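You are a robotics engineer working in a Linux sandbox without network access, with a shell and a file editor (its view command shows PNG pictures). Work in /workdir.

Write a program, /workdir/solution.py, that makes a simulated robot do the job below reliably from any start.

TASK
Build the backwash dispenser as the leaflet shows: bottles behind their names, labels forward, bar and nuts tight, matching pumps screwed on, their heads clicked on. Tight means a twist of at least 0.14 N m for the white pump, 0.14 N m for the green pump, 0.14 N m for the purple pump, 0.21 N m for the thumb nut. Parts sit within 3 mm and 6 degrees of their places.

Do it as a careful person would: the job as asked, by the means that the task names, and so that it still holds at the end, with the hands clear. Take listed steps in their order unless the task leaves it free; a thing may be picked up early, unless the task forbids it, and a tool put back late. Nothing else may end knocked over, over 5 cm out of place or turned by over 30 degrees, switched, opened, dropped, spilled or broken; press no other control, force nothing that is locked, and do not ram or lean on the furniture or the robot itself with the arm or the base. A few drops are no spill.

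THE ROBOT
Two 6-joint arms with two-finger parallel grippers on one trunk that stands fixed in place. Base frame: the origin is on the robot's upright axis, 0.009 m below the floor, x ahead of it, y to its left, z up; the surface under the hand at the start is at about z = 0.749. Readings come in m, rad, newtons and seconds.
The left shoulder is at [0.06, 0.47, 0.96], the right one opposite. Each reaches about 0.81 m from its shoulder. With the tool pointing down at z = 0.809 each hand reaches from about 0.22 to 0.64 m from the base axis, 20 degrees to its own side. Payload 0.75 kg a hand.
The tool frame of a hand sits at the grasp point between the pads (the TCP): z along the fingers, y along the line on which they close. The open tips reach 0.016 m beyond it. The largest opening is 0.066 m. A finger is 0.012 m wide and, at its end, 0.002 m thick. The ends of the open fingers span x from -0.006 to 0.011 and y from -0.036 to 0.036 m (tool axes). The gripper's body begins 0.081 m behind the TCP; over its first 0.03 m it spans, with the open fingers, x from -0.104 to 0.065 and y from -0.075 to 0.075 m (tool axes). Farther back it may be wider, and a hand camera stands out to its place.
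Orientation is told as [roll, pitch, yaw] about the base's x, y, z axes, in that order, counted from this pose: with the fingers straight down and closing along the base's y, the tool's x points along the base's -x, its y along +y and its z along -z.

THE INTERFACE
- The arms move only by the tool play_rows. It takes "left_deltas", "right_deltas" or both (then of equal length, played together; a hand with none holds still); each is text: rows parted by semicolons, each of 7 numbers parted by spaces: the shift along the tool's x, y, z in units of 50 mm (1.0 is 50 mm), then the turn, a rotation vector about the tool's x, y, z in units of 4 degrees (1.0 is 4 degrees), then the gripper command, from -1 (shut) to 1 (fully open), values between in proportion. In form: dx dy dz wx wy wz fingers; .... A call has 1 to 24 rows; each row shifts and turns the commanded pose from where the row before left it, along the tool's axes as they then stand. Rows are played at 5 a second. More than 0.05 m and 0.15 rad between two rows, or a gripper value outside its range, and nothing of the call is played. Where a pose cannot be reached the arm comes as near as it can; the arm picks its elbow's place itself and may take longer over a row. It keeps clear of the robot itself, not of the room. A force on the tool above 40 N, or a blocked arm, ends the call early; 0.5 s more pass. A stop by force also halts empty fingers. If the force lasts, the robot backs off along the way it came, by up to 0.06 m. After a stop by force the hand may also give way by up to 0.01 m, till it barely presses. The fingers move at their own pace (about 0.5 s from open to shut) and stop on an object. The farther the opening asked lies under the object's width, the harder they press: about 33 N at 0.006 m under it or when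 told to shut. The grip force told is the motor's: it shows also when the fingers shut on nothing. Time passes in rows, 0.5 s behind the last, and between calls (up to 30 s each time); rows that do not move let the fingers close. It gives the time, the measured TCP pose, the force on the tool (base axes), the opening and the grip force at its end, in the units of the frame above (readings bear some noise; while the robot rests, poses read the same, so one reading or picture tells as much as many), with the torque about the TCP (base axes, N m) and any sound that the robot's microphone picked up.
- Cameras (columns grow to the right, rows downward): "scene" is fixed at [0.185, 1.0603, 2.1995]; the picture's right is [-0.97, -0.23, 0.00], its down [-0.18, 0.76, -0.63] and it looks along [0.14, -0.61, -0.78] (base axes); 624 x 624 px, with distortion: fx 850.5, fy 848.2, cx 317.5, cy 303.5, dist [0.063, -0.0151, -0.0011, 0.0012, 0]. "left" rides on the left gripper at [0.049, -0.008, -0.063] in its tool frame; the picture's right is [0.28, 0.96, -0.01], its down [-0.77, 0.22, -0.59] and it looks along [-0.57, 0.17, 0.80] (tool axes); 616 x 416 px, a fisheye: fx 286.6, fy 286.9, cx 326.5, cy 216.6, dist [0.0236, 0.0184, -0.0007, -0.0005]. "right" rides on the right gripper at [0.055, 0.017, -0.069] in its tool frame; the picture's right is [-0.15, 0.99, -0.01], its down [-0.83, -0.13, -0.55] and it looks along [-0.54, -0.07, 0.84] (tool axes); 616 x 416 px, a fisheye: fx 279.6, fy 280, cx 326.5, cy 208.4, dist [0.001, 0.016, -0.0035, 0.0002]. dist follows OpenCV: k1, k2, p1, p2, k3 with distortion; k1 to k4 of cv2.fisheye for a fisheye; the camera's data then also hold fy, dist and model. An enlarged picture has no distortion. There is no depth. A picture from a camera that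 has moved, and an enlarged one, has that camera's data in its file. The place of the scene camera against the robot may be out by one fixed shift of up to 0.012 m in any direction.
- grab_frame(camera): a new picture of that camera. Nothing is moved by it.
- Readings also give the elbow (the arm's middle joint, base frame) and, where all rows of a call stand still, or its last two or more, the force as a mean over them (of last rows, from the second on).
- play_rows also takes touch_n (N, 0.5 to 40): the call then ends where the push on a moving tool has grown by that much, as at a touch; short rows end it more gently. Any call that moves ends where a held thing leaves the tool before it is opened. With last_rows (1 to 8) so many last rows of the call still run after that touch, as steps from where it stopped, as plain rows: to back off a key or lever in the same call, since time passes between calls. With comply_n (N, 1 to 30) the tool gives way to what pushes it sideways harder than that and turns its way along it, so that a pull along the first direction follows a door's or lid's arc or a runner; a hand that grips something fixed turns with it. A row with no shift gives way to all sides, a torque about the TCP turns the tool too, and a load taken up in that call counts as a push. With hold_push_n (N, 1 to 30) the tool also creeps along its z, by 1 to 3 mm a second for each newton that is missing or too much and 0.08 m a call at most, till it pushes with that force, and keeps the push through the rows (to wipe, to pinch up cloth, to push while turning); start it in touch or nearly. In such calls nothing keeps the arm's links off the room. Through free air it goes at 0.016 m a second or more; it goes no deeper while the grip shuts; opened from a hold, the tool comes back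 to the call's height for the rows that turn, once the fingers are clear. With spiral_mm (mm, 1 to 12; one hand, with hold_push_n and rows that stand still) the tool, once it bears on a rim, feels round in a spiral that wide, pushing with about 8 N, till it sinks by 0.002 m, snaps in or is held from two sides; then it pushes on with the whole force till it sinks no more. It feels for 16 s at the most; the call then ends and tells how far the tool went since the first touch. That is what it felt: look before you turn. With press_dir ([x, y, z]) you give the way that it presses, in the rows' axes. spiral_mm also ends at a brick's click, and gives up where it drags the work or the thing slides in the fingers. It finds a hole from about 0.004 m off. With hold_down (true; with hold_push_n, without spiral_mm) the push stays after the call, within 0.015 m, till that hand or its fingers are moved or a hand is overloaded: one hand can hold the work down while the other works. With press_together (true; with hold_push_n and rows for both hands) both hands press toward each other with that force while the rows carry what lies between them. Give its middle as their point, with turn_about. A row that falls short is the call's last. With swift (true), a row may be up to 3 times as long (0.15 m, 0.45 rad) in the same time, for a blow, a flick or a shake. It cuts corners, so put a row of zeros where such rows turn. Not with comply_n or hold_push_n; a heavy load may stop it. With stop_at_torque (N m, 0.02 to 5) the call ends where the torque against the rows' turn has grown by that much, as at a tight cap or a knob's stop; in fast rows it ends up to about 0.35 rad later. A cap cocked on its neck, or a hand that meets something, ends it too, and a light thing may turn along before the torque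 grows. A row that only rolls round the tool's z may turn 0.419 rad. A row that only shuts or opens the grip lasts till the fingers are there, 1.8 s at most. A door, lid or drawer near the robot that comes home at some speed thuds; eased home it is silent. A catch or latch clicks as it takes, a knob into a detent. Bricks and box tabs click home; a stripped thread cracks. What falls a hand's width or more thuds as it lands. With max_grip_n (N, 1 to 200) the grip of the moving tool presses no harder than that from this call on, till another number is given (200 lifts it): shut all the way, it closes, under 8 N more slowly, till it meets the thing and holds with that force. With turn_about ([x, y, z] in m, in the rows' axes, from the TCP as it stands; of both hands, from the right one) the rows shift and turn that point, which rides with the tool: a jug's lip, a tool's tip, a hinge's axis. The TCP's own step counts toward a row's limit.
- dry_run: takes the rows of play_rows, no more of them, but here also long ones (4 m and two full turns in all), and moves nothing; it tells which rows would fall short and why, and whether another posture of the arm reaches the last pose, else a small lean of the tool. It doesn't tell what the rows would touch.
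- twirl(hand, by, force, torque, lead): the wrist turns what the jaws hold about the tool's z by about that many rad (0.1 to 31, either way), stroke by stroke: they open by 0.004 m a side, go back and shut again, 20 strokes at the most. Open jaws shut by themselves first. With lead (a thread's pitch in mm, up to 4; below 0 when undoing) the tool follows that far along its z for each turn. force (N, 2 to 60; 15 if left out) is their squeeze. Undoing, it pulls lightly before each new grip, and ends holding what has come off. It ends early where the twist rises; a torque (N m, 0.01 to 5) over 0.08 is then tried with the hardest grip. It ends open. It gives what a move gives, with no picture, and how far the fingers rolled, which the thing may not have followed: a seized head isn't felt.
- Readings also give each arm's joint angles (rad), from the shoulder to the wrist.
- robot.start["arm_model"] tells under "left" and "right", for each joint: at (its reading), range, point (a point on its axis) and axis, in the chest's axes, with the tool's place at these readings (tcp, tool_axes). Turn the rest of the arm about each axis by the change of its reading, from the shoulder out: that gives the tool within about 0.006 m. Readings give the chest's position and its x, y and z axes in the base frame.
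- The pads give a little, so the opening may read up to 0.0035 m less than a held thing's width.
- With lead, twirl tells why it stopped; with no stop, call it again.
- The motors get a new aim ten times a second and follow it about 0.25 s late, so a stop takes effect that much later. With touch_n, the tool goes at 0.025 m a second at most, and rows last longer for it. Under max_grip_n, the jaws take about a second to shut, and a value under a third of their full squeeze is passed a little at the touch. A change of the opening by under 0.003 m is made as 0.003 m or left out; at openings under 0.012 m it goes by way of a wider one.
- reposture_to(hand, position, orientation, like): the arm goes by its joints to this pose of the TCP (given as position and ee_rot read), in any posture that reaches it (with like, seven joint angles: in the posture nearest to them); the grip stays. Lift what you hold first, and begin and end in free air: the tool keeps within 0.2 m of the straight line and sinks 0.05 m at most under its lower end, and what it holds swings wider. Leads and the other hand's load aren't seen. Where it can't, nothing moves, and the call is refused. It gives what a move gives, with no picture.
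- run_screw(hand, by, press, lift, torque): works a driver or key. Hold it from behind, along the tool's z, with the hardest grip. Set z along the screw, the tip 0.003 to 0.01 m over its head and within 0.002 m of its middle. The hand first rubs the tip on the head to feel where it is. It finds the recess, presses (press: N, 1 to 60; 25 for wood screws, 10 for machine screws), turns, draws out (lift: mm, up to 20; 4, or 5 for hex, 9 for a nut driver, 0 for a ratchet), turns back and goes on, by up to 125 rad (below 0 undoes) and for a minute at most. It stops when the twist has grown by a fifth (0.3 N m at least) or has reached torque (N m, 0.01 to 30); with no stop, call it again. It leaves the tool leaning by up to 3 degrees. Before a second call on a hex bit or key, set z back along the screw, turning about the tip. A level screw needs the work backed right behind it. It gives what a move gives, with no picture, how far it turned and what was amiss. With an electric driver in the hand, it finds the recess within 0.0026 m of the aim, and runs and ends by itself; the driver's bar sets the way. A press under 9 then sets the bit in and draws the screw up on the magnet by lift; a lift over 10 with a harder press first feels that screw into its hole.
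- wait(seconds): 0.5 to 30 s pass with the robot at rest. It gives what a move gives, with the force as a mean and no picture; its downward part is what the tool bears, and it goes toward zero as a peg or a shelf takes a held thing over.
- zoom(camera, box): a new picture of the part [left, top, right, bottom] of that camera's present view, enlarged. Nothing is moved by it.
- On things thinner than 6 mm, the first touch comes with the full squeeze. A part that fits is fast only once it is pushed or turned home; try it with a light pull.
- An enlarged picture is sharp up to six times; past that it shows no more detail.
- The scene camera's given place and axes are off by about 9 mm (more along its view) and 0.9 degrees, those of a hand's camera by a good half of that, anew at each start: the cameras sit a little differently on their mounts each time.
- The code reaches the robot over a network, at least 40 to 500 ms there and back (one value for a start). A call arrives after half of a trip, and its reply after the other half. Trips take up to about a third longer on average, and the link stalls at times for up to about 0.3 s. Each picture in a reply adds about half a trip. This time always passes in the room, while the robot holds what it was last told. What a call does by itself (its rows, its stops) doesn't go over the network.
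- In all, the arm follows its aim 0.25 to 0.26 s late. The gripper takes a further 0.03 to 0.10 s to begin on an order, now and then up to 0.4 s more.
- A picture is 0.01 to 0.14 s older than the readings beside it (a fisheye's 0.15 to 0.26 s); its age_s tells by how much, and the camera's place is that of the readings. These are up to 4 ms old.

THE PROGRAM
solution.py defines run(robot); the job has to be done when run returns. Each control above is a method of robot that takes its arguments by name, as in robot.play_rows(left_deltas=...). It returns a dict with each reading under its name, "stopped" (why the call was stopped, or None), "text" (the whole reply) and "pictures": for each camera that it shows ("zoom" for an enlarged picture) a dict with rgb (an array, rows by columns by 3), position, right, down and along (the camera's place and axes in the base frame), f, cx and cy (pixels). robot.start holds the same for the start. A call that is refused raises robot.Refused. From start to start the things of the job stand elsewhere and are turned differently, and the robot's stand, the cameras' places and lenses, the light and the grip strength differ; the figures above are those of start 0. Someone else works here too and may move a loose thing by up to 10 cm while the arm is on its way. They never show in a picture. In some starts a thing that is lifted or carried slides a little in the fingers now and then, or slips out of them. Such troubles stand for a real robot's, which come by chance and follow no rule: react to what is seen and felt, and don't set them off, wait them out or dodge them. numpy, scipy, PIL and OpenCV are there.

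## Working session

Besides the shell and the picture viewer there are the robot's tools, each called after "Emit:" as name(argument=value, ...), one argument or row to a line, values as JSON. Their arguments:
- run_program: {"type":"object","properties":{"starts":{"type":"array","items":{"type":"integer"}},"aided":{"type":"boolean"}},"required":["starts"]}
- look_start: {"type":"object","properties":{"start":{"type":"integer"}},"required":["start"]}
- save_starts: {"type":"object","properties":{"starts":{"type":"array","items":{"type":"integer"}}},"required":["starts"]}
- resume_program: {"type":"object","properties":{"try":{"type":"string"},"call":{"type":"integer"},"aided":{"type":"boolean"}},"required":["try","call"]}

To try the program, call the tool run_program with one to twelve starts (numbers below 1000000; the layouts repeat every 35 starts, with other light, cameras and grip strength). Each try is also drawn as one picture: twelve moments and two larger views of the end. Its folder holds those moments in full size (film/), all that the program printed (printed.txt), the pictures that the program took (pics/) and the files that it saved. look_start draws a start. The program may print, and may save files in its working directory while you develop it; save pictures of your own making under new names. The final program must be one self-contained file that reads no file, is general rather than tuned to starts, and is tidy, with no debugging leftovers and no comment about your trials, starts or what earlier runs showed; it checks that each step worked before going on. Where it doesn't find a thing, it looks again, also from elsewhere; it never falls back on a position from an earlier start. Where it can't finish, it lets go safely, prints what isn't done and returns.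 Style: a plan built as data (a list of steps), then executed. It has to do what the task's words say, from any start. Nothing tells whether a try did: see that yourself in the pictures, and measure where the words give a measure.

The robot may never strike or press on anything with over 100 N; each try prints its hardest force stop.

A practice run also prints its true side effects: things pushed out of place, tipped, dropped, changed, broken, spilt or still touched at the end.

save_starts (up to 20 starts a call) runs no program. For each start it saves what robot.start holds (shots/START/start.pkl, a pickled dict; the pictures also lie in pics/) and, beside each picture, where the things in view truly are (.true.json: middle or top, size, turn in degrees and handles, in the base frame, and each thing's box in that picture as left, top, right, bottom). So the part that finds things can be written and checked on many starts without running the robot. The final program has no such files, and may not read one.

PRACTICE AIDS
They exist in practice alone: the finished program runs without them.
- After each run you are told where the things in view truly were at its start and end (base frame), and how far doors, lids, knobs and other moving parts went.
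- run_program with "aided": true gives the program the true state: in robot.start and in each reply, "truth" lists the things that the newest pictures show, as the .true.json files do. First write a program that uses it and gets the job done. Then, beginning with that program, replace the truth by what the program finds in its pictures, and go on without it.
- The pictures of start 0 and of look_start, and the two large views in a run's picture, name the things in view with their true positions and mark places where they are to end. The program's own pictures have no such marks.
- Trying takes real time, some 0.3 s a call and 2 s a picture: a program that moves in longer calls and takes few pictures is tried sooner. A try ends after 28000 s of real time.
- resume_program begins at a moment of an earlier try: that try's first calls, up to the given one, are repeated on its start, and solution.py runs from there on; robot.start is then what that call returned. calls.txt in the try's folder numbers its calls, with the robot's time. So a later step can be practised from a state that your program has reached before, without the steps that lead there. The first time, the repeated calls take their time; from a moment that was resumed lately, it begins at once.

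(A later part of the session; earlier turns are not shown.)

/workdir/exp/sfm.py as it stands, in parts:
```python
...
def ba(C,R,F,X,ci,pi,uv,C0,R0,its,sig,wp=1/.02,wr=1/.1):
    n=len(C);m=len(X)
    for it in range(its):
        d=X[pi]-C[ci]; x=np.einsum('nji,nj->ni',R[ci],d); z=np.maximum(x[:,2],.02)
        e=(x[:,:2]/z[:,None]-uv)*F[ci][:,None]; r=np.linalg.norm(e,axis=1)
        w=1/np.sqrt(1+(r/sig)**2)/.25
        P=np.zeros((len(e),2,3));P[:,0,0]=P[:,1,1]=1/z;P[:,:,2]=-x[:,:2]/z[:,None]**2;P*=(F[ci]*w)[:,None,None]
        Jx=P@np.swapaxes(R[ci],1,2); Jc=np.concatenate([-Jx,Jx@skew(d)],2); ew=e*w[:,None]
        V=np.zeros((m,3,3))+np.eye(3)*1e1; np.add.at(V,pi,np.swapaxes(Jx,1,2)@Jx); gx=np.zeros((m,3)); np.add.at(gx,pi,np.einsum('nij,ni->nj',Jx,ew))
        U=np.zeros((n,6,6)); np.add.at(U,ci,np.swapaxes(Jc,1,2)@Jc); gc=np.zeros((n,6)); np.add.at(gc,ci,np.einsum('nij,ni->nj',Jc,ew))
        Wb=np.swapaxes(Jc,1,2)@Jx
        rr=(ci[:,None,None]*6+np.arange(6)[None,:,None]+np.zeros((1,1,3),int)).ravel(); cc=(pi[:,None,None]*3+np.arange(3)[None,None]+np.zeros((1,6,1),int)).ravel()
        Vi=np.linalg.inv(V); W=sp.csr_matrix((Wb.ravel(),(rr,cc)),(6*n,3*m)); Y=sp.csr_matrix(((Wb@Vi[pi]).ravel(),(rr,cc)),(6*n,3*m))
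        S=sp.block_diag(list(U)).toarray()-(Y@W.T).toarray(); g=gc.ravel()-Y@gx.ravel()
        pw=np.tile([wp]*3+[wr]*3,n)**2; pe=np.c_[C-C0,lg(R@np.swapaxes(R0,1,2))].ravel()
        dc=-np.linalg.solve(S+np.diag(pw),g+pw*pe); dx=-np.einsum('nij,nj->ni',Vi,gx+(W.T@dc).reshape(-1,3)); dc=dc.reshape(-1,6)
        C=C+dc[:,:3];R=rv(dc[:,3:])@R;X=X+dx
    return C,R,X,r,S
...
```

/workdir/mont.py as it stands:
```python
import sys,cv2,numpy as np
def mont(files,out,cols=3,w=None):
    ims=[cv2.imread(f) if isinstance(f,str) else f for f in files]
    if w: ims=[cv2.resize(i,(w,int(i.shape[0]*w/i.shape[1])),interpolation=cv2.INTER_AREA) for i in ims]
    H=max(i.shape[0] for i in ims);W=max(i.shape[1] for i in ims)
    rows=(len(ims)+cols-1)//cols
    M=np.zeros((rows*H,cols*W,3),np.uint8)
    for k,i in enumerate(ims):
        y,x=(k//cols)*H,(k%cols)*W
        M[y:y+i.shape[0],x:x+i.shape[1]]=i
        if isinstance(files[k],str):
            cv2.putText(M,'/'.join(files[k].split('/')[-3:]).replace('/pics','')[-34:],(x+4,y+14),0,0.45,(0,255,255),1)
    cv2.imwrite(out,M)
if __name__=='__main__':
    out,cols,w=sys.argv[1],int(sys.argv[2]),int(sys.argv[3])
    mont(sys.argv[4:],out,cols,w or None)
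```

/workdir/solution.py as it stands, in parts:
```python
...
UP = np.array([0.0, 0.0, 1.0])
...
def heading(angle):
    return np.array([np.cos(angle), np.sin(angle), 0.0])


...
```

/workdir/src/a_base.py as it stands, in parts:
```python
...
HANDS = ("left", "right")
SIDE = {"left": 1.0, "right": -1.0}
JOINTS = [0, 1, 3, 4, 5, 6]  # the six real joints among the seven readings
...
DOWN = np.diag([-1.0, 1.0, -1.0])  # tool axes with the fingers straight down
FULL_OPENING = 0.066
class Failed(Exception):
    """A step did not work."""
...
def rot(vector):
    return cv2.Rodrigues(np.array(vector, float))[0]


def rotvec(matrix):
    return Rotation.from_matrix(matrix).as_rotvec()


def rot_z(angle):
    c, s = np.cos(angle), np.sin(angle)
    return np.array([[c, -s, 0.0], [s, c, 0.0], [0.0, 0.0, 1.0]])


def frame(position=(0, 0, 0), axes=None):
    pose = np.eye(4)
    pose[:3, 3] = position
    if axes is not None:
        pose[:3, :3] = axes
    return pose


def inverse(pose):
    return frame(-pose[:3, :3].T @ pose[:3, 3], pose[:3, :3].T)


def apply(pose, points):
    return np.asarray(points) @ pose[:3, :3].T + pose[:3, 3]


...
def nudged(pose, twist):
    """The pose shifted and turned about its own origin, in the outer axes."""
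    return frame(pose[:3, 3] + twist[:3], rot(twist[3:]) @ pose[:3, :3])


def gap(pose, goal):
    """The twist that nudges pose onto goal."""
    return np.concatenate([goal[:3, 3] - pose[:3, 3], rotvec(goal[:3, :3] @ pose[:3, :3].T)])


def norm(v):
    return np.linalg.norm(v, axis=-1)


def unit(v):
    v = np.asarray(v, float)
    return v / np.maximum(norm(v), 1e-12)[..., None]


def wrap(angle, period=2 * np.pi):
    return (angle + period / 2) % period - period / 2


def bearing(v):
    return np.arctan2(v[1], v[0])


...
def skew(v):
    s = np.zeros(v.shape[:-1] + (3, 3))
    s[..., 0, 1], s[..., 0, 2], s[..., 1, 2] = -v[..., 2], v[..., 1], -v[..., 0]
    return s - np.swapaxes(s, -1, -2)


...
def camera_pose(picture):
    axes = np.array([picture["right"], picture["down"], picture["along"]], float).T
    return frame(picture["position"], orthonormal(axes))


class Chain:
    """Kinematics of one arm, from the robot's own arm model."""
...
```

Emit:
run_program(
  starts=[0,29],
)

```text
start 0: the program ran to its end; ended at 107 s after 73 calls; force stops 0; side effects: none; picture: runs/007_start0/film.png
truly, at the start (base frame, m): dispenser base middle [0.518, 0.0, 0.806], turned 124.0 degrees; white shampoo bottle middle [0.553, 0.294, 0.804], turned -109.0 degrees; green conditioner bottle middle [0.549, 0.153, 0.804], turned -88.0 degrees; purple toner bottle middle [0.638, 0.326, 0.804], turned -117.0 degrees; locking bar middle [0.46, 0.327, 0.765], turned 54.0 degrees; white pump middle [0.511, -0.311, 0.82], turned -93.0 degrees; white pump head middle [0.353, -0.396, 0.759], turned 76.0 degrees; green pump middle [0.494, -0.256, 0.82], turned -64.0 degrees; green pump head middle [0.293, -0.324, 0.759], turned -60.0 degrees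; purple pump middle [0.529, -0.367, 0.82], turned -136.0 degrees; purple pump head middle [0.4, -0.267, 0.759], turned 116.0 degrees; thumb nut middle [0.314, -0.141, 0.756], turned -51.0 degrees; thumb nut middle [0.299, -0.248, 0.756], turned 93.0 degrees; pump stand middle [0.511, -0.311, 0.796], turned -73.0 degrees; bar rest middle [0.459, 0.333, 0.756], turned -104.0 degrees
truly, at the end (base frame, m): dispenser base middle [0.518, 0.0, 0.806], turned 124.0 degrees; white shampoo bottle middle [0.553, 0.294, 0.804], turned -109.0 degrees; green conditioner bottle middle [0.549, 0.153, 0.804], turned -88.0 degrees; purple toner bottle middle [0.638, 0.326, 0.804], turned -117.0 degrees; locking bar middle [0.46, 0.327, 0.765], turned 54.0 degrees; white pump middle [0.511, -0.311, 0.82], turned -93.0 degrees; white pump head middle [0.353, -0.396, 0.759], turned 76.0 degrees; green pump middle [0.494, -0.256, 0.82], turned -64.0 degrees; green pump head middle [0.293, -0.324, 0.759], turned -60.0 degrees; purple pump middle [0.529, -0.367, 0.82], turned -136.0 degrees; purple pump head middle [0.4, -0.267, 0.759], turned 116.0 degrees; thumb nut middle [0.314, -0.141, 0.756], turned -51.0 degrees; thumb nut middle [0.299, -0.248, 0.756], turned 93.0 degrees; pump stand middle [0.511, -0.311, 0.796], turned -73.0 degrees; bar rest middle [0.459, 0.333, 0.756], turned -104.0 degrees
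0  -3.1  -0.9| 14 ;  -0.9  -0.7|  6 ;   0.7  -0.9|  3 ;   1.6   0.1|  1 ;   0.9   1.1|  2 ;   0.1   1.1|  2 ;  -0.6   1.0|  2
1  -3.6  -1.4|  6 ;  -0.5  -1.4|  9 ;   0.6   0.5|  4 ;   0.6   0.7|  0 ;   0.6   0.7|  0 ;  -0.8   0.8|  6 ;  -0.7  -0.1|  4
0   1.0  -2.0|  7 ;   2.1  -0.3|  8 ;  -0.8   0.5|  8 ;  -0.8   0.7|  8 ;   0.0   0.7| 11 ;   0.2   0.4| 11 ;   0.2   0.3| 11
1  -4.0  -0.4| 12 ;   0.6  -0.4|  1 ;   0.8  -0.1|  1 ;   1.2  -0.3|  2 ;  -0.4  -0.4|  6 ;  -1.0  -0.3|  6 ;  -0.5  -0.5|  3
0  -1.6   1.2|  3 ;   1.2   1.1| 11 ;   0.9   0.7|  7 ;   1.1  -0.7|  6 ;   1.1  -0.7|  6 ;   0.7  -0.7|  5 ;  -0.4  -0.2|  2
1  -1.2   1.8|  7 ;  -0.2  -0.3|  6 ;  -0.2  -0.4|  3 ;   0.0  -0.5|  4 ;  -1.5  -0.4|  2 ;   0.0  -0.2|  4 ;   0.5  -0.3|  2
0  -1.7   0.9|  7 ;  -0.2   0.8|  3 ;   0.8   0.9|  3 ;   0.8   0.3|  3 ;   0.7  -0.8|  3 ;   0.2  -0.6|  3 ;   0.0  -0.6|  4
1  -2.9   0.6|  8 ;  -0.5   0.5|  4 ;  -1.1   1.0|  2 ;   1.1   0.7|  2 ;   0.2  -0.1|  5 ;  -0.7  -0.0|  6 ;   0.3  -0.1|  6

start 29: the program ran to its end; ended at 96 s after 73 calls; force stops 0; side effects: none; picture: runs/007_start29/film.png
truly, at the start (base frame, m): dispenser base middle [0.551, -0.061, 0.8], turned 96.0 degrees; white shampoo bottle middle [0.542, 0.258, 0.798], turned -90.0 degrees; green conditioner bottle middle [0.54, 0.388, 0.798], turned 83.0 degrees; purple toner bottle middle [0.449, 0.231, 0.798], turned -137.0 degrees; locking bar middle [0.358, 0.262, 0.751], turned 86.0 degrees; white pump middle [0.603, -0.397, 0.816], turned 44.0 degrees; white pump head middle [0.407, -0.293, 0.747], turned -58.0 degrees; green pump middle [0.581, -0.459, 0.816], turned 161.0 degrees; green pump head middle [0.359, -0.39, 0.747], turned -61.0 degrees; purple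 pump middle [0.624, -0.334, 0.816], turned -61.0 degrees; purple pump head middle [0.431, -0.426, 0.747], turned -71.0 degrees; thumb nut middle [0.302, -0.115, 0.743], turned -120.0 degrees; thumb nut middle [0.361, -0.241, 0.743], turned -82.0 degrees; bar rest middle [0.353, 0.262, 0.742], turned -107.0 degrees; pump stand middle [0.603, -0.397, 0.789], turned -109.0 degrees
truly, at the end (base frame, m): dispenser base middle [0.551, -0.061, 0.8], turned 96.0 degrees; white shampoo bottle middle [0.542, 0.258, 0.798], turned -90.0 degrees; green conditioner bottle middle [0.54, 0.388, 0.798], turned 83.0 degrees; purple toner bottle middle [0.449, 0.231, 0.798], turned -137.0 degrees; locking bar middle [0.358, 0.262, 0.751], turned 86.0 degrees; white pump middle [0.603, -0.397, 0.816], turned 44.0 degrees; white pump head middle [0.407, -0.293, 0.747], turned -58.0 degrees; green pump middle [0.581, -0.459, 0.816], turned 161.0 degrees; green pump head middle [0.359, -0.39, 0.747], turned -61.0 degrees; purple pump middle [0.624, -0.334, 0.816], turned -61.0 degrees; purple pump head middle [0.431, -0.426, 0.747], turned -71.0 degrees; thumb nut middle [0.302, -0.115, 0.743], turned -120.0 degrees; thumb nut middle [0.361, -0.241, 0.743], turned -82.0 degrees; pump stand middle [0.603, -0.397, 0.789], turned -109.0 degrees; bar rest middle [0.353, 0.262, 0.742], turned -107.0 degrees; leaflet middle [0.807, -0.13, 0.86], turned -84.0 degrees
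0  -4.3   1.7| 18 ;  -0.9   0.7|  7 ;   1.5  -0.6|  4 ;   1.5  -0.5|  4 ;   1.6  -0.6|  4 ;  -0.1  -0.4|  5 ;  -0.3  -0.3|  5
1  -3.0   3.1| 12 ;  -1.2   0.0|  1 ;  -1.2   0.0|  2 ;   1.6   0.2|  3 ;   1.4  -0.3|  7 ;   1.2  -0.2| 10 ;   0.0  -0.3|  8
0  -2.2  -2.2|  9 ;  -0.0  -1.0|  3 ;  -0.0  -0.6|  4 ;   0.1   0.7|  3 ;   0.1   0.7|  3 ;   0.1   0.7|  3 ;   0.1   0.7|  3
1  -1.1  -0.2|  8 ;   0.6  -1.1|  5 ;  -0.0  -0.7|  4 ;   0.1  -0.4|  4 ;  -1.2  -0.5|  4 ;   1.0   0.1|  4 ;   0.4   0.3|  4
0  -1.9  -0.1|  7 ;  -0.2  -0.1|  5 ;   0.8  -0.1|  7 ;   0.8   1.1|  7 ;   0.8   1.1|  7 ;   1.0   0.6|  7 ;   0.1  -0.2|  5
1  -3.3   0.4|  9 ;  -0.6   0.4|  4 ;   0.5  -0.6|  3 ;   0.2  -0.4|  5 ;  -0.5  -0.3|  5 ;   0.1  -0.5|  5 ;   0.9  -0.4|  5
0  -2.3   0.3|  5 ;   0.1   0.2|  1 ;   0.1   0.2|  1 ;   0.1   0.2|  3 ;   0.1   0.2|  3 ;   0.1   0.2|  3 ;   0.1   0.2|  3
1  -3.1  -0.6|  8 ;   0.0  -0.8|  5 ;  -0.5  -0.6|  2 ;  -0.0  -0.6|  2 ;   0.8  -0.5|  2 ;  -0.1   0.6|  2 ;  -0.6   0.5|  3
```

```bash
cd /workdir && cat > src/b_arm.py <<'EOF'


# ---------------------------------------------------------------- the arms

class Arm:
    """One arm. Poses are true ones: the readings corrected by the calibrated errors."""

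    # joint zeros (6), camera shift (3) and turn (3), foot shift (3) and lean (2)
    ERROR_SPREAD = np.array([0.03, 0.015, 0.015, 0.06, 0.06, 0.06] + [0.005] * 3 + [0.006] * 3
                            + [0.0006] * 3 + [0.004] * 2)
    LEAST_ELBOW = 0.36
    JOINT_MARGIN = 0.07

    def __init__(self, robot, hand):
        self.robot, self.hand = robot, hand
        self.chain = Chain(robot.start, hand)
        self.shoulder = self.chain.shoulder
        self.errors = np.zeros(len(self.ERROR_SPREAD))
        self.fingers = 1.0
        self.read(robot.start)
        self.told_mount = inverse(self.chain.pose(self.q)) @ camera_pose(robot.start["pictures"][hand])

    def read(self, reply):
        hand = self.hand
        q = np.array(reply[hand + "_joint angles"])[JOINTS]
        told = frame(reply[hand + "_position"], Rotation.from_euler("xyz", reply[hand + "_ee_rot"]).as_matrix() @ DOWN)
        tool, jacobian = self.chain.jacobian(q)
        weight = np.array([5.0] * 3 + [1.0] * 3)
        a = jacobian * weight[:, None]
        self.q = q + np.linalg.solve(a.T @ a + np.eye(6), a.T @ (gap(tool, told) * weight))
        self.reply = reply
        self.width = reply[hand + "_gripper_width"]
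        self.force = np.array(reply.get(hand + "_mean force", reply[hand + "_contact_force"]))
        return reply

    def foot(self):
        """How the whole arm stands off its nominal place."""
        origin = frame(self.chain.points[0])
        return nudged(origin, np.append(self.errors[12:], 0.0)) @ inverse(origin)

    def pose_at(self, q):
        return self.foot() @ self.chain.pose(q + self.errors[:6])

    @property
    def pose(self):
        return self.pose_at(self.q)

    @property
    def mount(self):
        return nudged(self.told_mount, self.errors[6:12])

    def distance(self, point):
        return norm(np.asarray(point)[..., :2] - self.shoulder[:2])

    def outward(self, point):
        return bearing(np.asarray(point)[:2] - self.shoulder[:2])

    def solve(self, goal, near=None):
        """Joint readings that put the tool at goal, well inside the arm's limits, or None."""
        wrist = goal[:3, 3] - 0.2 * goal[:3, 2]
        if not 0.17 < norm(wrist - self.shoulder) < 0.6:
            return None
        if near is None:
            swing = self.outward(wrist)
            roll = wrap(swing - bearing(goal[:, 1]) + np.pi / 2)
            near = np.array([-SIDE[self.hand] * swing, 0.5, 1.1, 0.0, 1.4, -SIDE[self.hand] * roll])
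        q = self.chain.solve(inverse(self.foot()) @ goal, near + self.errors[:6])
        if q is None:
            return None
        q = q - self.errors[:6]
        q[5] = wrap(q[5])
        inside = np.all(q > self.chain.low + self.JOINT_MARGIN) and np.all(q < self.chain.high - self.JOINT_MARGIN)
        return q if inside and q[2] > self.LEAST_ELBOW and q[4] > 0.2 else None

    def row(self, step):
        values = np.concatenate([step[:3, 3] / 0.05, np.degrees(rotvec(step[:3, :3])) / 4, [self.fingers]])
        return " ".join("%.5f" % v for v in values)

    def play(self, steps, **options):
        """Play steps given in the tool's frame. True if all of them ran."""
        for first in range(0, len(steps), 24):
            rows = ";".join(self.row(step) for step in steps[first:first + 24])
            reply = self.read(self.robot.play_rows(**{self.hand + "_deltas": rows}, **options))
            if reply["stopped"] or "out of reach" in reply["text"]:
                return False
        return True

    def follow(self, poses, rest=0, **options):
        steps = [inverse(a) @ b for a, b in zip(poses, poses[1:])]
        return self.play(steps + [np.eye(4)] * rest, **options)

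    def line(self, goal, pace=0.03, rest=0, **options):
        """Shift the command along the straight way from where the tool is to goal."""
        start = self.pose
        twist = gap(start, goal)
        count = int(max(norm(twist[:3]) / pace, norm(twist[3:]) / 0.12, 1)) + 1
        return self.follow([nudged(start, twist * k / count) for k in range(count + 1)], rest, **options)

    def swing(self, route, pace=0.045):
        """Go through a list of joint postures, with a soft start and end."""
        route = np.array([self.q] + list(route))
        fine = np.vstack([np.linspace(a, b, 16, endpoint=False) for a, b in zip(route, route[1:])] + [route[-1:]])
        poses = [self.pose_at(q) for q in fine]
        twists = np.array([gap(a, b) for a, b in zip(poses, poses[1:])])
        rows = np.append(0, np.cumsum(np.maximum(norm(twists[:, :3]) / pace, norm(twists[:, 3:]) / 0.138) + 1e-9))
        speed = np.array([0.4, 0.8] + [1.0] * max(0, int(np.ceil(rows[-1] - 2.5))) + [0.75, 0.4, 0.15])
        marks = np.append(0, np.cumsum(speed)) * rows[-1] / speed.sum()
        postures = np.array([np.interp(marks, rows, fine[:, j]) for j in range(6)]).T
        return self.follow([self.pose_at(q) for q in postures], rest=1)

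    def settle(self, goal, across=0.0008, height=0.0015, turn=0.012, tries=8):
        """Correct the command until the soft joints have brought the tool to goal."""
        for attempt in range(tries + 1):
            error = gap(self.pose, goal)
            if norm(error[:2]) < across and abs(error[2]) < height and norm(error[3:]) < turn:
                return True
            error[2] *= 0.8 if abs(error[2]) > height * 0.6 else 0.0
            error[3:] *= 0.7 if norm(error[3:]) > turn * 0.6 else 0.0
            if attempt == tries or not self.line(nudged(self.pose, error), pace=0.008):
                return False

    def set_opening(self, width, **options):
        self.fingers = float(np.clip(2 * width / FULL_OPENING - 1, -1, 1))
        self.play([np.eye(4)] * 3, **options)
        return self.width


def tool_pose(position, yaw, lean=0.0):
    """Fingers down at position, the camera facing along yaw, the fingers leaning that way by lean."""
    return frame(position, rot_z(yaw) @ rot([0, -lean, 0]) @ DOWN)


# ---------------------------------------------------------------- the cameras

class View:
    """An undistorted picture and the camera that took it."""

    def __init__(self, camera, picture):
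        self.camera = camera
        self.rgb = np.ascontiguousarray(picture["rgb"], np.uint8)
        self.f = picture["f"]
        self.centre = np.array([picture["cx"], picture["cy"]]) - 0.5
        self.told = camera_pose(picture)
        if camera.arm:
            self.q, self.opening = camera.arm.q.copy(), camera.arm.width
        self.place()

    def place(self):
        arm = self.camera.arm
        if arm:
            self.tool = arm.pose_at(self.q)
            mount = inverse(arm.chain.pose(self.q)) @ self.told
            mount = nudged(arm.told_mount, 0.5 * gap(arm.told_mount, mount))
            self.pose = self.tool @ nudged(mount, arm.errors[6:12])
        else:
            self.pose = nudged(self.told, self.camera.errors)
        self.eye = self.pose[:3, 3]

    def project(self, points):
        p = (np.asarray(points) - self.eye) @ self.pose[:3, :3]
        return p[..., :2] / np.maximum(p[..., 2:], 0.005) * self.f + self.centre

    def rays(self, pixels):
        xy = (np.asarray(pixels) - self.centre) / self.f
        return unit(np.concatenate([xy, np.ones(xy.shape[:-1] + (1,))], -1) @ self.pose[:3, :3].T)

    def on_level(self, pixels, z):
        rays = self.rays(pixels)
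        return self.eye + rays * ((z - self.eye[2]) / np.minimum(rays[..., 2:], -0.02))

    def inside(self, pixels, margin=3):
        rows, columns = self.rgb.shape[:2]
        return np.all((pixels > margin) & (pixels < np.array([columns, rows]) - 1 - margin), axis=-1)


class Camera:
    ERROR_SPREAD = np.array([0.015] * 3 + [0.015] * 3)

    def __init__(self, robot, name, arm=None):
        self.robot, self.name, self.arm = robot, name, arm
        picture = robot.start["pictures"][name]
        self.size = np.array(picture["rgb"].shape[1::-1])
        self.focal = np.array([picture["f"], picture.get("fy", picture["f"])])
        self.centre = np.array([picture["cx"], picture["cy"]])
        self.bend = np.array(picture.get("dist", [0.0, 0.0]))[:2]
        self.fisheye = picture.get("model") == "fisheye"
        self.told = camera_pose(picture)
        self.errors = np.zeros(6)

    @property
    def pose(self):
        return self.arm.pose @ self.arm.mount if self.arm else nudged(self.told, self.errors)

    def pixels(self, points):
        """Where points lie in the camera's plain, distorted picture."""
        p = apply(inverse(self.pose), points)
        radius = np.arctan2(norm(p[:, :2]), p[:, 2])
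        radius = np.minimum(radius, 1.3) if self.fisheye else np.tan(np.minimum(radius, 0.9))
        radius = radius * (1 + self.bend[0] * radius ** 2 + self.bend[1] * radius ** 4)
        return unit(p[:, :2]) * radius[:, None] * self.focal + self.centre

    def zoom(self, middle, half):
        half = np.clip(half, 40, self.size.min() / 2 - 1)
        limit = np.minimum(self.size / 2, 235) if self.fisheye else self.size / 2
        middle = np.clip(middle, self.size / 2 - limit + half, self.size / 2 + limit - half)
        box = [int(round(v)) for v in (*(middle - half), *(middle + half))]
        return View(self, self.robot.zoom(camera=self.name, box=box)["pictures"]["zoom"])

    def wide(self):
        return self.zoom(self.size / 2, 190 if self.fisheye else 1000)

    def look(self, points):
        """An enlarged picture that takes in the points."""
        pixels = np.clip(self.pixels(points), 0, self.size)
        low, high = pixels.min(0), pixels.max(0)
        return self.zoom((low + high) / 2, (high - low).max() / 2)
EOF
cat > src/c_calib.py <<'EOF'


# ---------------------------------------------------------------- calibration

def feature_tracks(views):
    """Points seen in several views: the view, track number and pixel of each sighting."""
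    sift, matcher = cv2.SIFT_create(1100, contrastThreshold=0.02, enable_precise_upscale=True), cv2.BFMatcher()
    pixels, marks = [], []
    for view in views:
        grey = cv2.cvtColor(view.rgb, cv2.COLOR_RGB2GRAY)
        grey = cv2.convertScaleAbs(grey, alpha=230 / max(np.percentile(grey, 97), 40))
        keys, descriptors = sift.detectAndCompute(grey, None)
        pixels.append(np.array([key.pt for key in keys]).reshape(-1, 2))
        marks.append(descriptors)
    first = np.cumsum([0] + [len(p) for p in pixels])
    links = [np.zeros((0, 2), int)]
    for i, a in enumerate(views):
        for j, b in enumerate(views[:i]):
            if min(len(pixels[i]), len(pixels[j])) < 20 or norm(a.eye - b.eye) < 0.01:
                continue
            pairs = np.array([(m.queryIdx, m.trainIdx) for m, other in matcher.knnMatch(marks[i], marks[j], 2)
                              if m.distance < 0.72 * other.distance], int).reshape(-1, 2)
            pairs = pairs[norm(pixels[i][pairs[:, 0]] - pixels[j][pairs[:, 1]]) > 4]  # not the fingers
            across = np.cross(a.rays(pixels[i][pairs[:, 0]]), b.rays(pixels[j][pairs[:, 1]]))
            pairs = pairs[np.abs(across @ unit(a.eye - b.eye)) < 0.25]
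            if len(pairs) < 16:
                continue
            _, good = cv2.findEssentialMat((pixels[i][pairs[:, 0]] - a.centre) / a.f,
                                           (pixels[j][pairs[:, 1]] - b.centre) / b.f,
                                           np.eye(3), cv2.RANSAC, 0.999, 0.8 / min(a.f, b.f))
            if good is not None and good.sum() >= 14:
                links.append(pairs[good.ravel() > 0] + [first[i], first[j]])
    links = np.vstack(links)
    graph = sparse.coo_matrix((np.ones(len(links)), links.T), (first[-1], first[-1]))
    return np.repeat(np.arange(len(views)), np.diff(first)), connected_components(graph, False)[1], np.vstack(pixels)


def summed(index, values, count):
    total = np.zeros((count,) + values.shape[1:])
    np.add.at(total, index, values)
    return total


def error_effect(view):
    """How the errors of a view's arm or camera shift and turn that view."""
    arm = view.camera.arm
    if not arm:
        return np.eye(6)
    _, points, axes = arm.chain.links(view.q + arm.errors[:6])
    joints = np.vstack([np.cross(axes, view.eye - points).T, axes.T])
    foot = np.eye(6)
    foot[:3, 3:] = -skew(view.eye - points[0])
    return np.hstack([joints, np.kron(np.eye(2), view.tool[:3, :3]), foot[:, :5]])


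def adjust_bundle(views):
    """Set the errors of the arms and cameras so that all views agree.

    Gives the points seen, the count of good sightings in each view and their median error in pixels.
    """
    seen_in, track, pixel = feature_tracks(views)
    owners = list(dict.fromkeys(view.camera.arm or view.camera for view in views))
    first = np.cumsum([0] + [len(owner.errors) for owner in owners])
    count = len(views)
    spread = np.concatenate([owner.ERROR_SPREAD for owner in owners] + [[0.00015] * 3 + [0.0005] * 3] * count)
    state = np.concatenate([owner.errors for owner in owners] + [np.zeros(6 * count)])
    focal, centre = np.array([v.f for v in views]), np.array([v.centre for v in views])
    keep, points = np.ones(len(track), bool), None
    for scale in (20, 8, 3, 1.2, 0.6, 0.4):
        keep &= np.bincount(track, keep)[track] >= 3
        if keep.sum() < 200:
            raise Failed("the cameras see too little in common")
        seen_in, pixel = seen_in[keep], pixel[keep]
        kept, track = np.unique(track[keep], return_inverse=True)
        xy = (pixel - centre[seen_in]) / focal[seen_in, None]
        points = None if points is None else points[kept]
        for _ in range(4):
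            poses = np.array([nudged(v.pose, j) for v, j in zip(views, state[first[-1]:].reshape(-1, 6))])[seen_in]
            eye, axes = poses[:, :3, 3], poses[:, :3, :3]
            if points is None:
                rays = unit(np.einsum("nij,nj->ni", axes, np.c_[xy, np.ones(len(xy))]))
                off_ray = np.eye(3) * 1.002 - rays[:, :, None] * rays[:, None]
                pull = summed(track, off_ray @ (eye + 0.4 * rays)[..., None], len(kept))
                points = np.linalg.solve(summed(track, off_ray, len(kept)), pull)[..., 0]
            reach = points[track] - eye
            local = np.einsum("nji,nj->ni", axes, reach)
            depth = np.maximum(local[:, 2:], 0.05)
            error = (local[:, :2] / depth - xy) * focal[seen_in, None]
            weight = 1 / (0.7 * np.hypot(scale, norm(error)))
            by_local = np.concatenate([np.broadcast_to(np.eye(2), (len(xy), 2, 2)), -xy[..., None]], 2)
            by_point = (by_local * (focal[seen_in] * weight / depth[:, 0])[:, None, None]) @ axes.transpose(0, 2, 1)
            by_view = np.concatenate([-by_point, by_point @ skew(reach)], 2)
            point_t, view_t = by_point.transpose(0, 2, 1), by_view.transpose(0, 2, 1)
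            residual = (error * weight[:, None])[..., None]
            point_cov = np.linalg.inv(summed(track, point_t @ by_point, len(kept)) + 30 * np.eye(3))
            point_slope = summed(track, point_t @ residual, len(kept))
            blocks, shape = (track, np.searchsorted(seen_in, np.arange(count + 1))), (6 * count, 3 * len(kept))
            mixed = sparse.bsr_matrix((view_t @ by_point, *blocks), shape)
            reduced = sparse.bsr_matrix((view_t @ by_point @ point_cov[track], *blocks), shape)
            normal = sparse.block_diag(list(summed(seen_in, view_t @ by_view, count))) - reduced @ mixed.T
            slope = summed(seen_in, view_t @ residual, count).ravel() - reduced @ point_slope.ravel()
            effect = np.hstack([np.zeros((6 * count, first[-1])), np.eye(6 * count)])
            for i, view in enumerate(views):
                k = owners.index(view.camera.arm or view.camera)
                effect[6 * i:6 * i + 6, first[k]:first[k + 1]] = error_effect(view)
            effect *= spread
            step = -np.linalg.solve(effect.T @ (normal @ effect) + np.eye(len(state)), effect.T @ slope + state / spread)
            state = state + step * spread
            points = points - (point_cov @ (point_slope + (mixed.T @ (effect @ step)).reshape(-1, 3, 1)))[..., 0]
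            for k, owner in enumerate(owners):
                owner.errors = state[first[k]:first[k + 1]]
            for view in views:
                view.place()
        keep = norm(error) < 3 * scale
    return points[np.bincount(track, keep) >= 4], np.bincount(seen_in, keep, count), np.median(norm(error))
EOF
cat > /tmp/n.py <<'EOF'
exec(''.join(open(f'/workdir/src/{n}.py').read() for n in('a_base','b_arm','c_calib')))
import pickle,time,types
np.set_printoptions(precision=1,suppress=True,linewidth=200)
for s in(0,12,29):
    st,log=pickle.load(open(f'runs/005_start{s}/log.pkl','rb')); robot=types.SimpleNamespace(start=pickle.load(open(f'shots/{s}/start.pkl','rb')))
    for sel in(log[1::3],log[2::3],log[3::3],log[1:]):
        arms={h:Arm(robot,h) for h in HANDS}; cams={h:Camera(robot,h,arms.get(h)) for h in HANDS+('scene',)}
        views=[View(cams['scene'],log[0][2])]
        for h,r,p in sel: arms[h].read(r); views.append(View(cams[h],p))
        t=time.time(); P,c,e=adjust_bundle(views); print(s,'%.1f'%(time.time()-t),len(P),c[:8],'%.2f'%e,cams['scene'].errors*1e3)
        for a in arms.values(): print('   ',a.errors*1e3, (a.pose_at(np.array([.8,.7,.9,0,1.5,0]))[:3,3]*1e3))
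EOF
python3 /tmp/n.py
```

```text
0 5.0 311 [126. 208. 275.  19.  45. 174. 135. 102.] 0.16 [-3.4 -3.5  3.  -3.9  2.6 12.8]
    [ 29.2   1.8   1.9 -84.2   3.9 -21.6   1.6  -5.7  -0.1   0.7  -4.9   1.    0.   -1.2  -0.    5.7   1.8] [441.2  77.4 938.9]
    [ 22.7  -2.3  13.8 -69.3  -8.9   8.7   1.1   1.8  -1.8   0.7  11.6  -0.1  -0.    1.3   0.   -5.8  -1.7] [441.5 -77.7 938.7]
0 3.7 453 [144. 347. 214. 333. 238. 174. 387. 328.] 0.13 [-2.3 -4.2  0.7 -4.4  2.7 12.3]
    [ 29.9   2.2   0.6 -83.4   5.5 -20.7   1.7  -5.8   0.2   1.4  -6.3   0.4   0.   -1.7  -0.1   8.7   0.2] [440.8  76.6 938.4]
    [ 23.   -7.4  18.  -69.6 -10.    8.9   1.    1.4  -0.    1.3  10.8  -0.1  -0.    1.7   0.1  -5.4  -0.2] [441.1 -77.6 939.9]
0 4.1 381 [138. 290.  59. 121. 277. 275.  46. 246.] 0.16 [-3.  -5.1  1.  -4.1  2.4 12.8]
    [ 30.4   4.2  -0.3 -83.7   5.  -21.5   1.3  -5.7  -0.1   0.1  -4.1   0.5   0.   -1.2  -0.    5.1   1. ] [440.8  76.9 938.8]
    [ 22.8  -4.1  17.1 -69.6 -10.4   8.3   0.6   1.4  -0.9   1.5  11.6  -0.1  -0.    1.2   0.   -3.7  -0.9] [441.3 -78.1 939.3]
0 28.5 856 [148. 337. 347. 326. 353. 232. 122.  39.] 0.19 [-2.6 -3.4  0.3 -5.1  2.1 12.1]
    [ 28.6   1.5   1.6 -83.9   5.  -22.6   1.6  -5.7  -0.3   0.8  -5.5  -0.2   0.   -2.5  -0.    6.7   1.1] [441.3  76.5 939.1]
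    [ 21.8  -5.1  15.7 -69.7  -8.9   6.5   0.9   1.3  -1.6   0.9  11.3   1.4  -0.    2.5   0.   -5.8  -1. ] [441.7 -77.1 939.4]
12 7.0 524 [214. 268.  94. 113. 150. 263. 110. 220.] 0.18 [-24.7  -4.1  -5.2  -7.  -12.9  -6.1]
    [ 3.6  1.6 -2.3 -9.  47.9 52.9 -5.7 -4.8  5.4  4.6 -3.4 -0.   0.   1.4 -0.2  2.4 -0.4] [434.7  85.3 941.6]
    [-12.7  -2.2   4.6  50.7  36.2 -44.   -7.5  -1.8   3.4   1.9  -5.2   0.2   0.   -1.4   0.2   4.7   2.8] [433.3 -82.6 943.6]
12 5.8 575 [261. 327. 187. 315. 188. 178. 307. 253.] 0.18 [-23.3  -4.   -5.7  -7.2 -12.3  -7.4]
    [ 3.9  3.5 -4.4 -9.8 48.3 52.8 -5.6 -5.1  6.4  4.2 -4.4 -0.   0.   1.4 -0.1  1.4 -0.6] [434.9  85.1 941.7]
    [-13.9  -4.1   5.3  50.8  35.  -44.2  -7.2  -1.8   3.8   1.6  -5.1  -0.7   0.   -1.4   0.1   2.3   2.8] [433.9 -82.9 943.4]
12 7.5 579 [266. 277.  57.  56. 201. 324.  92. 201.] 0.16 [-21.2  -3.3  -5.5  -8.3  -9.7  -8.3]
    [ 4.5  0.4 -2.  -9.3 46.6 51.2 -5.6 -5.1  6.5  4.7 -3.5 -0.8  0.   1.4 -0.1  1.1  1.9] [434.6  84.9 941.9]
    [-13.9  -0.9   3.8  51.4  37.2 -43.1  -7.1  -1.6   3.2   0.6  -4.   -0.1   0.   -1.4   0.1   2.9   0.1] [433.5 -82.9 943.4]
12 47.3 1231 [237. 316. 349. 281. 119. 188.  98. 110.] 0.23 [-23.5  -3.8  -6.   -7.7 -12.1  -6.8]
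    [ 4.2  2.7 -4.2 -9.5 48.1 52.6 -5.7 -5.1  6.3  4.6 -3.8 -0.3  0.   1.8 -0.1  1.5  0.5] [434.8  85.3 941.6]
    [-13.1  -1.6   3.9  50.7  35.7 -44.2  -7.4  -1.6   3.6   1.3  -4.3   0.5   0.   -1.8   0.1   3.2   1.7] [433.6 -82.9 943.3]
29 4.5 369 [126. 144. 137. 172.  41.  96. 295. 249.] 0.17 [ -9.4   0.1  -7.4   0.4 -17.6   6.2]
    [-7.1 -6.  -1.5 28.2 20.5  7.5  5.6  0.  -8.1 -5.3  1.3 -0.2  0.   0.2  0.2 -2.3  5.3] [437.6  79.2 945.6]
    [  6.3   1.4  -4.9 -23.2  29.1  -4.3  -2.6   1.    3.2  -8.2  -0.9  -0.3  -0.   -0.2  -0.2  -3.9  -3.1] [438.6 -81.9 942.9]
29 4.0 349 [126. 218. 105. 163. 171. 277.   6. 149.] 0.17 [ -2.3  -1.4  -4.4   0.7 -12.7   6.4]
    [-7.8 -7.9 -0.1 29.6 21.4  8.7  5.7  0.2 -8.3 -5.4  1.4  0.8  0.   0.   0.1 -0.1  4.8] [437.4  79.3 945.4]
    [  6.9   3.1  -5.  -21.9  29.3  -4.8  -3.    0.8   2.8  -7.6   0.5  -0.2  -0.   -0.   -0.1  -2.2  -3.6] [438.1 -81.5 943. ]
29 4.1 311 [131. 154.   0. 183.  97.  88.  90. 176.] 0.16 [ -8.6  -1.7  -1.8   2.9 -16.1   6.1]
    [-7.9 -5.8 -2.3 28.2 21.7  5.   5.5  0.6 -8.6 -4.7  1.   0.   0.   0.   0.1 -0.9  5.2] [437.9  79.4 945.1]
    [  5.9   1.9  -4.2 -23.1  28.8  -3.4  -2.9   1.2   3.3  -8.4   0.3  -0.2  -0.   -0.   -0.1  -2.   -3.3] [438.7 -82.  943.4]
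29 28.0 807 [135. 190. 267. 155. 165. 173.  27. 188.] 0.21 [ -7.8  -0.2  -4.7   1.1 -16.2   6.2]
    [-7.5 -6.1 -1.8 28.2 20.9  8.   5.5  0.1 -8.2 -5.8  1.1  0.9  0.   0.   0.1 -1.4  5. ] [437.8  79.2 945.4]
    [  5.7   2.2  -5.2 -22.8  29.1  -4.1  -2.7   1.2   3.   -7.7  -0.1  -0.5  -0.   -0.   -0.1  -2.7  -3.1] [438.8 -81.9 943.1]
```

```bash
cd /workdir && sed -i 's/+ \[0.0006\] \* 3 + \[0.004\] \* 2)/+ [0.002] * 3 + [0.004] * 2)/' src/b_arm.py && cat >> src/c_calib.py <<'EOF'


# ahead, to the arm's own side, height, lean, roll about the camera's axis
CALIBRATION_STOPS = [(0.36, 0.36, 1.06, 0.25, 0.0), (0.47, 0.30, 1.00, 0.15, -0.85), (0.50, 0.14, 1.04, 0.55, -1.0),
                     (0.44, 0.10, 0.98, 0.0, 0.0), (0.46, -0.04, 1.00, 0.6, 0.2), (0.33, 0.05, 0.98, 0.15, 0.85),
                     (0.47, 0.16, 1.08, 0.4, 1.1), (0.40, 0.30, 0.97, 0.85, 0.3)]
TABLE_AHEAD = np.array([0.72, 0.0, 0.85])


def rest_posture(arm):
    """Out to the side, where the arm is in nobody's way."""
    side = SIDE[arm.hand]
    return arm.solve(tool_pose([0.17, side * 0.72, 1.06], side * 1.1))


def calibrate(arms, cameras):
    """Look across the table from several postures, and find where the hands and cameras truly are."""
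    views = []
    arms["right"].swing([rest_posture(arms["right"])])
    for hand, arm in arms.items():
        for ahead, aside, height, lean, roll in CALIBRATION_STOPS:
            place = np.array([ahead, SIDE[hand] * aside, height])
            pose = tool_pose(place, bearing(TABLE_AHEAD - place), lean)
            posture = arm.solve(pose @ frame(axes=rot(np.array([-0.57, 0, 0.82]) * roll * SIDE[hand])))
            if posture is not None and arm.swing([posture]):
                views.append(cameras[hand].wide())
        arm.swing([rest_posture(arm)])
    views.append(cameras["scene"].wide())
    points, sightings, error = adjust_bundle(views)
    middle = np.median(points, axis=0)
    views.append(cameras["scene"].look(points[norm(points - middle) < 0.22]))
    return adjust_bundle(views), views
EOF
cat > /tmp/n.py <<'EOF'
exec(''.join(open(f'/workdir/src/{n}.py').read() for n in('a_base','b_arm','c_calib')))
import pickle,time,types
np.set_printoptions(precision=2,suppress=True,linewidth=200)
robot=types.SimpleNamespace(start=pickle.load(open(f'shots/0/start.pkl','rb')))
for hand in HANDS:
    arm=Arm(robot,hand); print(rest_posture(arm))
    for ahead, aside, height, lean, roll in CALIBRATION_STOPS:
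            place = np.array([ahead, SIDE[hand] * aside, height])
            pose = tool_pose(place, bearing(TABLE_AHEAD - place), lean); t=time.time()
            print(arm.solve(pose @ frame(axes=rot(np.array([-0.57, 0, 0.82]) * roll * SIDE[hand]))),time.time()-t)
EOF
python3 /tmp/n.py
cat src/[abc]_*.py > solution.py; cat >> solution.py <<'EOF'
import pickle
np.set_printoptions(precision=1,suppress=True,linewidth=200)
def sight_pose(arm,target,dist,yaw,slant,a=.3):
    R=tool_pose([0,0,0],yaw,slant-a)[:3,:3]; eye=target-dist*(heading(yaw)*np.sin(slant)-UP*np.cos(slant))
    return frame(eye-R@arm.mount[:3,3],R)
def run(robot):
    arms={h:Arm(robot,h) for h in HANDS}; cams={h:Camera(robot,h,arms.get(h)) for h in HANDS+('scene',)}
    (P,c,e),views=calibrate(arms,cams); print(c,e,cams['scene'].errors*1e3,*[a.errors*1e3 for a in arms.values()],sep='\n')
    T=robot.start['truth']; T=T['things'] if isinstance(T,dict) else T
    T={t['name']:t for t in T}; out=[]
    def keep(n,v): out.append((n,dict(rgb=v.rgb,f=v.f,centre=v.centre,pose=v.pose,tool=getattr(v,'tool',None),opening=getattr(v,'opening',0))))
    ball=np.vstack([np.eye(3),-np.eye(3)])
    for h,names in(('left',['dispenser base','green conditioner bottle','white shampoo bottle','locking bar']),('right',['dispenser base','green pump','pump stand','purple pump head','thumb nut'])):
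        a=arms[h]
        for n in names:
            t=T[n]; c=np.array(t['centre']); r=max(t['size'])*.6+.004; yaw=a.outward(c)
            if n=='green pump': c[2]+=.035; r=.035
            for dy,sl in((0,.15),(-.7,.6),(0,1.0),(.7,.6)):
                for d in np.arange(.14 if r<.1 else .22,.4,.02):
                    G=sight_pose(a,c,d,yaw+dy,sl); q=a.solve(G)
                    if q is not None and G[2,3]>.91: break
                else: continue
                a.swing([q]); keep(n,cams[h].look(c+r*ball))
                if n=='dispenser base':
                    for k in(-1,0,1): keep(n,cams[h].look(c+heading(np.radians(t['yaw']))*k*.1+.075*ball))
        a.swing([a.solve(tool_pose([.35,SIDE[h]*.55,.93],0,-.3))])
        for w in(.066,.03,.0,.066):
            a.set_opening(w); keep('fingers '+h,cams[h].wide()); print(a.width*1e3,a.reply[h+'_grasp_force'])
        a.swing([rest_posture(a)])
    pickle.dump((out,P,{h:a.errors for h,a in arms.items()},T),open('geo.pkl','wb'))
EOF
```

```text
[-1.16 -0.28  1.87  0.    1.56 -0.06]
[ 0.28 -0.28  1.88  0.12  1.32 -0.53] 0.0007920265197753906
[ 0.16  0.32  1.44  0.54  1.47 -0.12] 0.0006222724914550781
[0.44 0.26 1.55 0.88 0.81 0.1 ] 0.0007281303405761719
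[0.77 0.66 0.85 0.   1.64 0.43] 0.0006196498870849609
None 1.6927719116210938e-05
[ 1.19  0.69  0.89 -0.49  1.8   0.33] 0.0007388591766357422
[ 0.91  0.23  1.43 -0.82  1.15 -0.25] 0.0007269382476806641
None 0.0011265277862548828
[-1.16 -0.28  1.87 -0.    1.56 -0.06]
[ 0.28 -0.28  1.88  0.12  1.32 -0.53] 0.0007393360137939453
[ 0.16  0.32  1.44  0.54  1.47 -0.12] 0.0005998611450195312
[0.44 0.26 1.55 0.88 0.81 0.1 ] 0.0007200241088867188
[0.77 0.66 0.85 0.   1.64 0.43] 0.0005867481231689453
None 1.621246337890625e-05
[ 1.19  0.69  0.89 -0.49  1.8   0.33] 0.0007371902465820312
[ 0.91  0.23  1.43 -0.82  1.15 -0.25] 0.0007221698760986328
None 0.0010941028594970703
```

Emit:
run_program(
  starts=[7],
  aided=true,
)

```text
start 7: the program ran to its end; ended at 195 s after 129 calls; force stops 0; side effects: none; picture: runs/008_start7/film.png
truly, at the start (base frame, m): dispenser base middle [0.42, 0.029, 0.798], turned -90.0 degrees; white shampoo bottle middle [0.528, 0.204, 0.796], turned 97.0 degrees; green conditioner bottle middle [0.386, 0.329, 0.796], turned -81.0 degrees; purple toner bottle middle [0.461, 0.355, 0.796], turned -110.0 degrees; locking bar middle [0.253, 0.357, 0.752], turned -58.0 degrees; white pump middle [0.452, -0.387, 0.813], turned -32.0 degrees; white pump head middle [0.259, -0.364, 0.747], turned -110.0 degrees; green pump middle [0.463, -0.324, 0.813], turned 37.0 degrees; green pump head middle [0.358, -0.178, 0.747], turned 103.0 degrees; purple pump middle [0.473, -0.262, 0.813], turned -100.0 degrees; purple pump head middle [0.245, -0.303, 0.747], turned -72.0 degrees; thumb nut middle [0.283, -0.135, 0.743], turned -134.0 degrees; thumb nut middle [0.327, -0.268, 0.743], turned 124.0 degrees; pump stand middle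 [0.463, -0.324, 0.787], turned -100.0 degrees
truly, at the end (base frame, m): dispenser base middle [0.42, 0.029, 0.798], turned -90.0 degrees; white shampoo bottle middle [0.528, 0.204, 0.796], turned 97.0 degrees; green conditioner bottle middle [0.386, 0.329, 0.796], turned -81.0 degrees; purple toner bottle middle [0.461, 0.355, 0.796], turned -110.0 degrees; locking bar middle [0.253, 0.357, 0.752], turned -58.0 degrees; white pump middle [0.452, -0.387, 0.813], turned -32.0 degrees; white pump head middle [0.259, -0.364, 0.747], turned -110.0 degrees; green pump middle [0.463, -0.324, 0.813], turned 37.0 degrees; green pump head middle [0.358, -0.178, 0.747], turned 103.0 degrees; purple pump middle [0.473, -0.262, 0.813], turned -100.0 degrees; purple pump head middle [0.245, -0.303, 0.747], turned -72.0 degrees; thumb nut middle [0.283, -0.135, 0.743], turned -134.0 degrees; thumb nut middle [0.327, -0.268, 0.743], turned 124.0 degrees
[184.  67. 290. 164. 250. 312. 321. 239. 432. 330. 281. 434. 356. 416.]
0.14857808787797083
[14.4 -1.3 -1.3 -7.  15.6  5.2]
[-14.9   2.4  -1.5  49.9  -8.4  -8.4  -0.2  -0.1   2.9   6.5   8.8   0.1   0.1   2.   -0.4  -0.3  -2. ]
[ -8.7  -2.4   9.7  32.2 -23.7  35.8  -3.6  -4.2   1.7  -1.2  -2.8   0.5  -0.4  -2.    0.4   2.2   0.3]
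65.9 0.0
30.0 0.2
0.0 23.4
65.9 0.0
65.9 0.0
30.0 0.0
0.0 23.9
65.9 0.2
```

```bash
cd /workdir && sed -i 's/(0.46, -0.04, 1.00, 0.6, 0.2)/(0.44, 0.0, 0.98, 0.55, 0.0)/; s/(0.40, 0.30, 0.97, 0.85, 0.3)/(0.47, 0.27, 1.02, 0.8, 0.3)/' src/c_calib.py && cat > /tmp/n.py <<'EOF'
import pickle,cv2,sys; sys.path.insert(0,'.')
from mont import mont
out,P,E,T=pickle.load(open('runs/008_start7/geo.pkl','rb'))
ims=[]
for i,(n,v) in enumerate(out):
    im=cv2.resize(v['rgb'][...,::-1],(200,200),interpolation=cv2.INTER_AREA); cv2.putText(im,str(i),(3,16),0,.6,(0,255,255),2); ims.append(im)
mont(ims,'v/a.png',9)
for t in T.values(): print(t['name'],t['size'],t['foot_top_z'])
EOF
python3 /tmp/n.py
```

```text
dispenser base [0.317, 0.086, 0.124] [0.736, 0.86]
white shampoo bottle [0.053, 0.053, 0.121] [0.736, 0.857]
green conditioner bottle [0.053, 0.053, 0.121] [0.736, 0.857]
purple toner bottle [0.053, 0.053, 0.121] [0.736, 0.857]
locking bar [0.311, 0.043, 0.006] [0.748, 0.755]
white pump [0.033, 0.033, 0.122] [0.752, 0.874]
white pump head [0.026, 0.048, 0.021] [0.736, 0.757]
green pump [0.033, 0.033, 0.122] [0.752, 0.874]
green pump head [0.026, 0.048, 0.021] [0.736, 0.757]
purple pump [0.033, 0.033, 0.122] [0.752, 0.874]
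purple pump head [0.026, 0.048, 0.021] [0.736, 0.757]
thumb nut [0.028, 0.028, 0.014] [0.736, 0.75]
pump stand [0.194, 0.061, 0.102] [0.736, 0.838]
```

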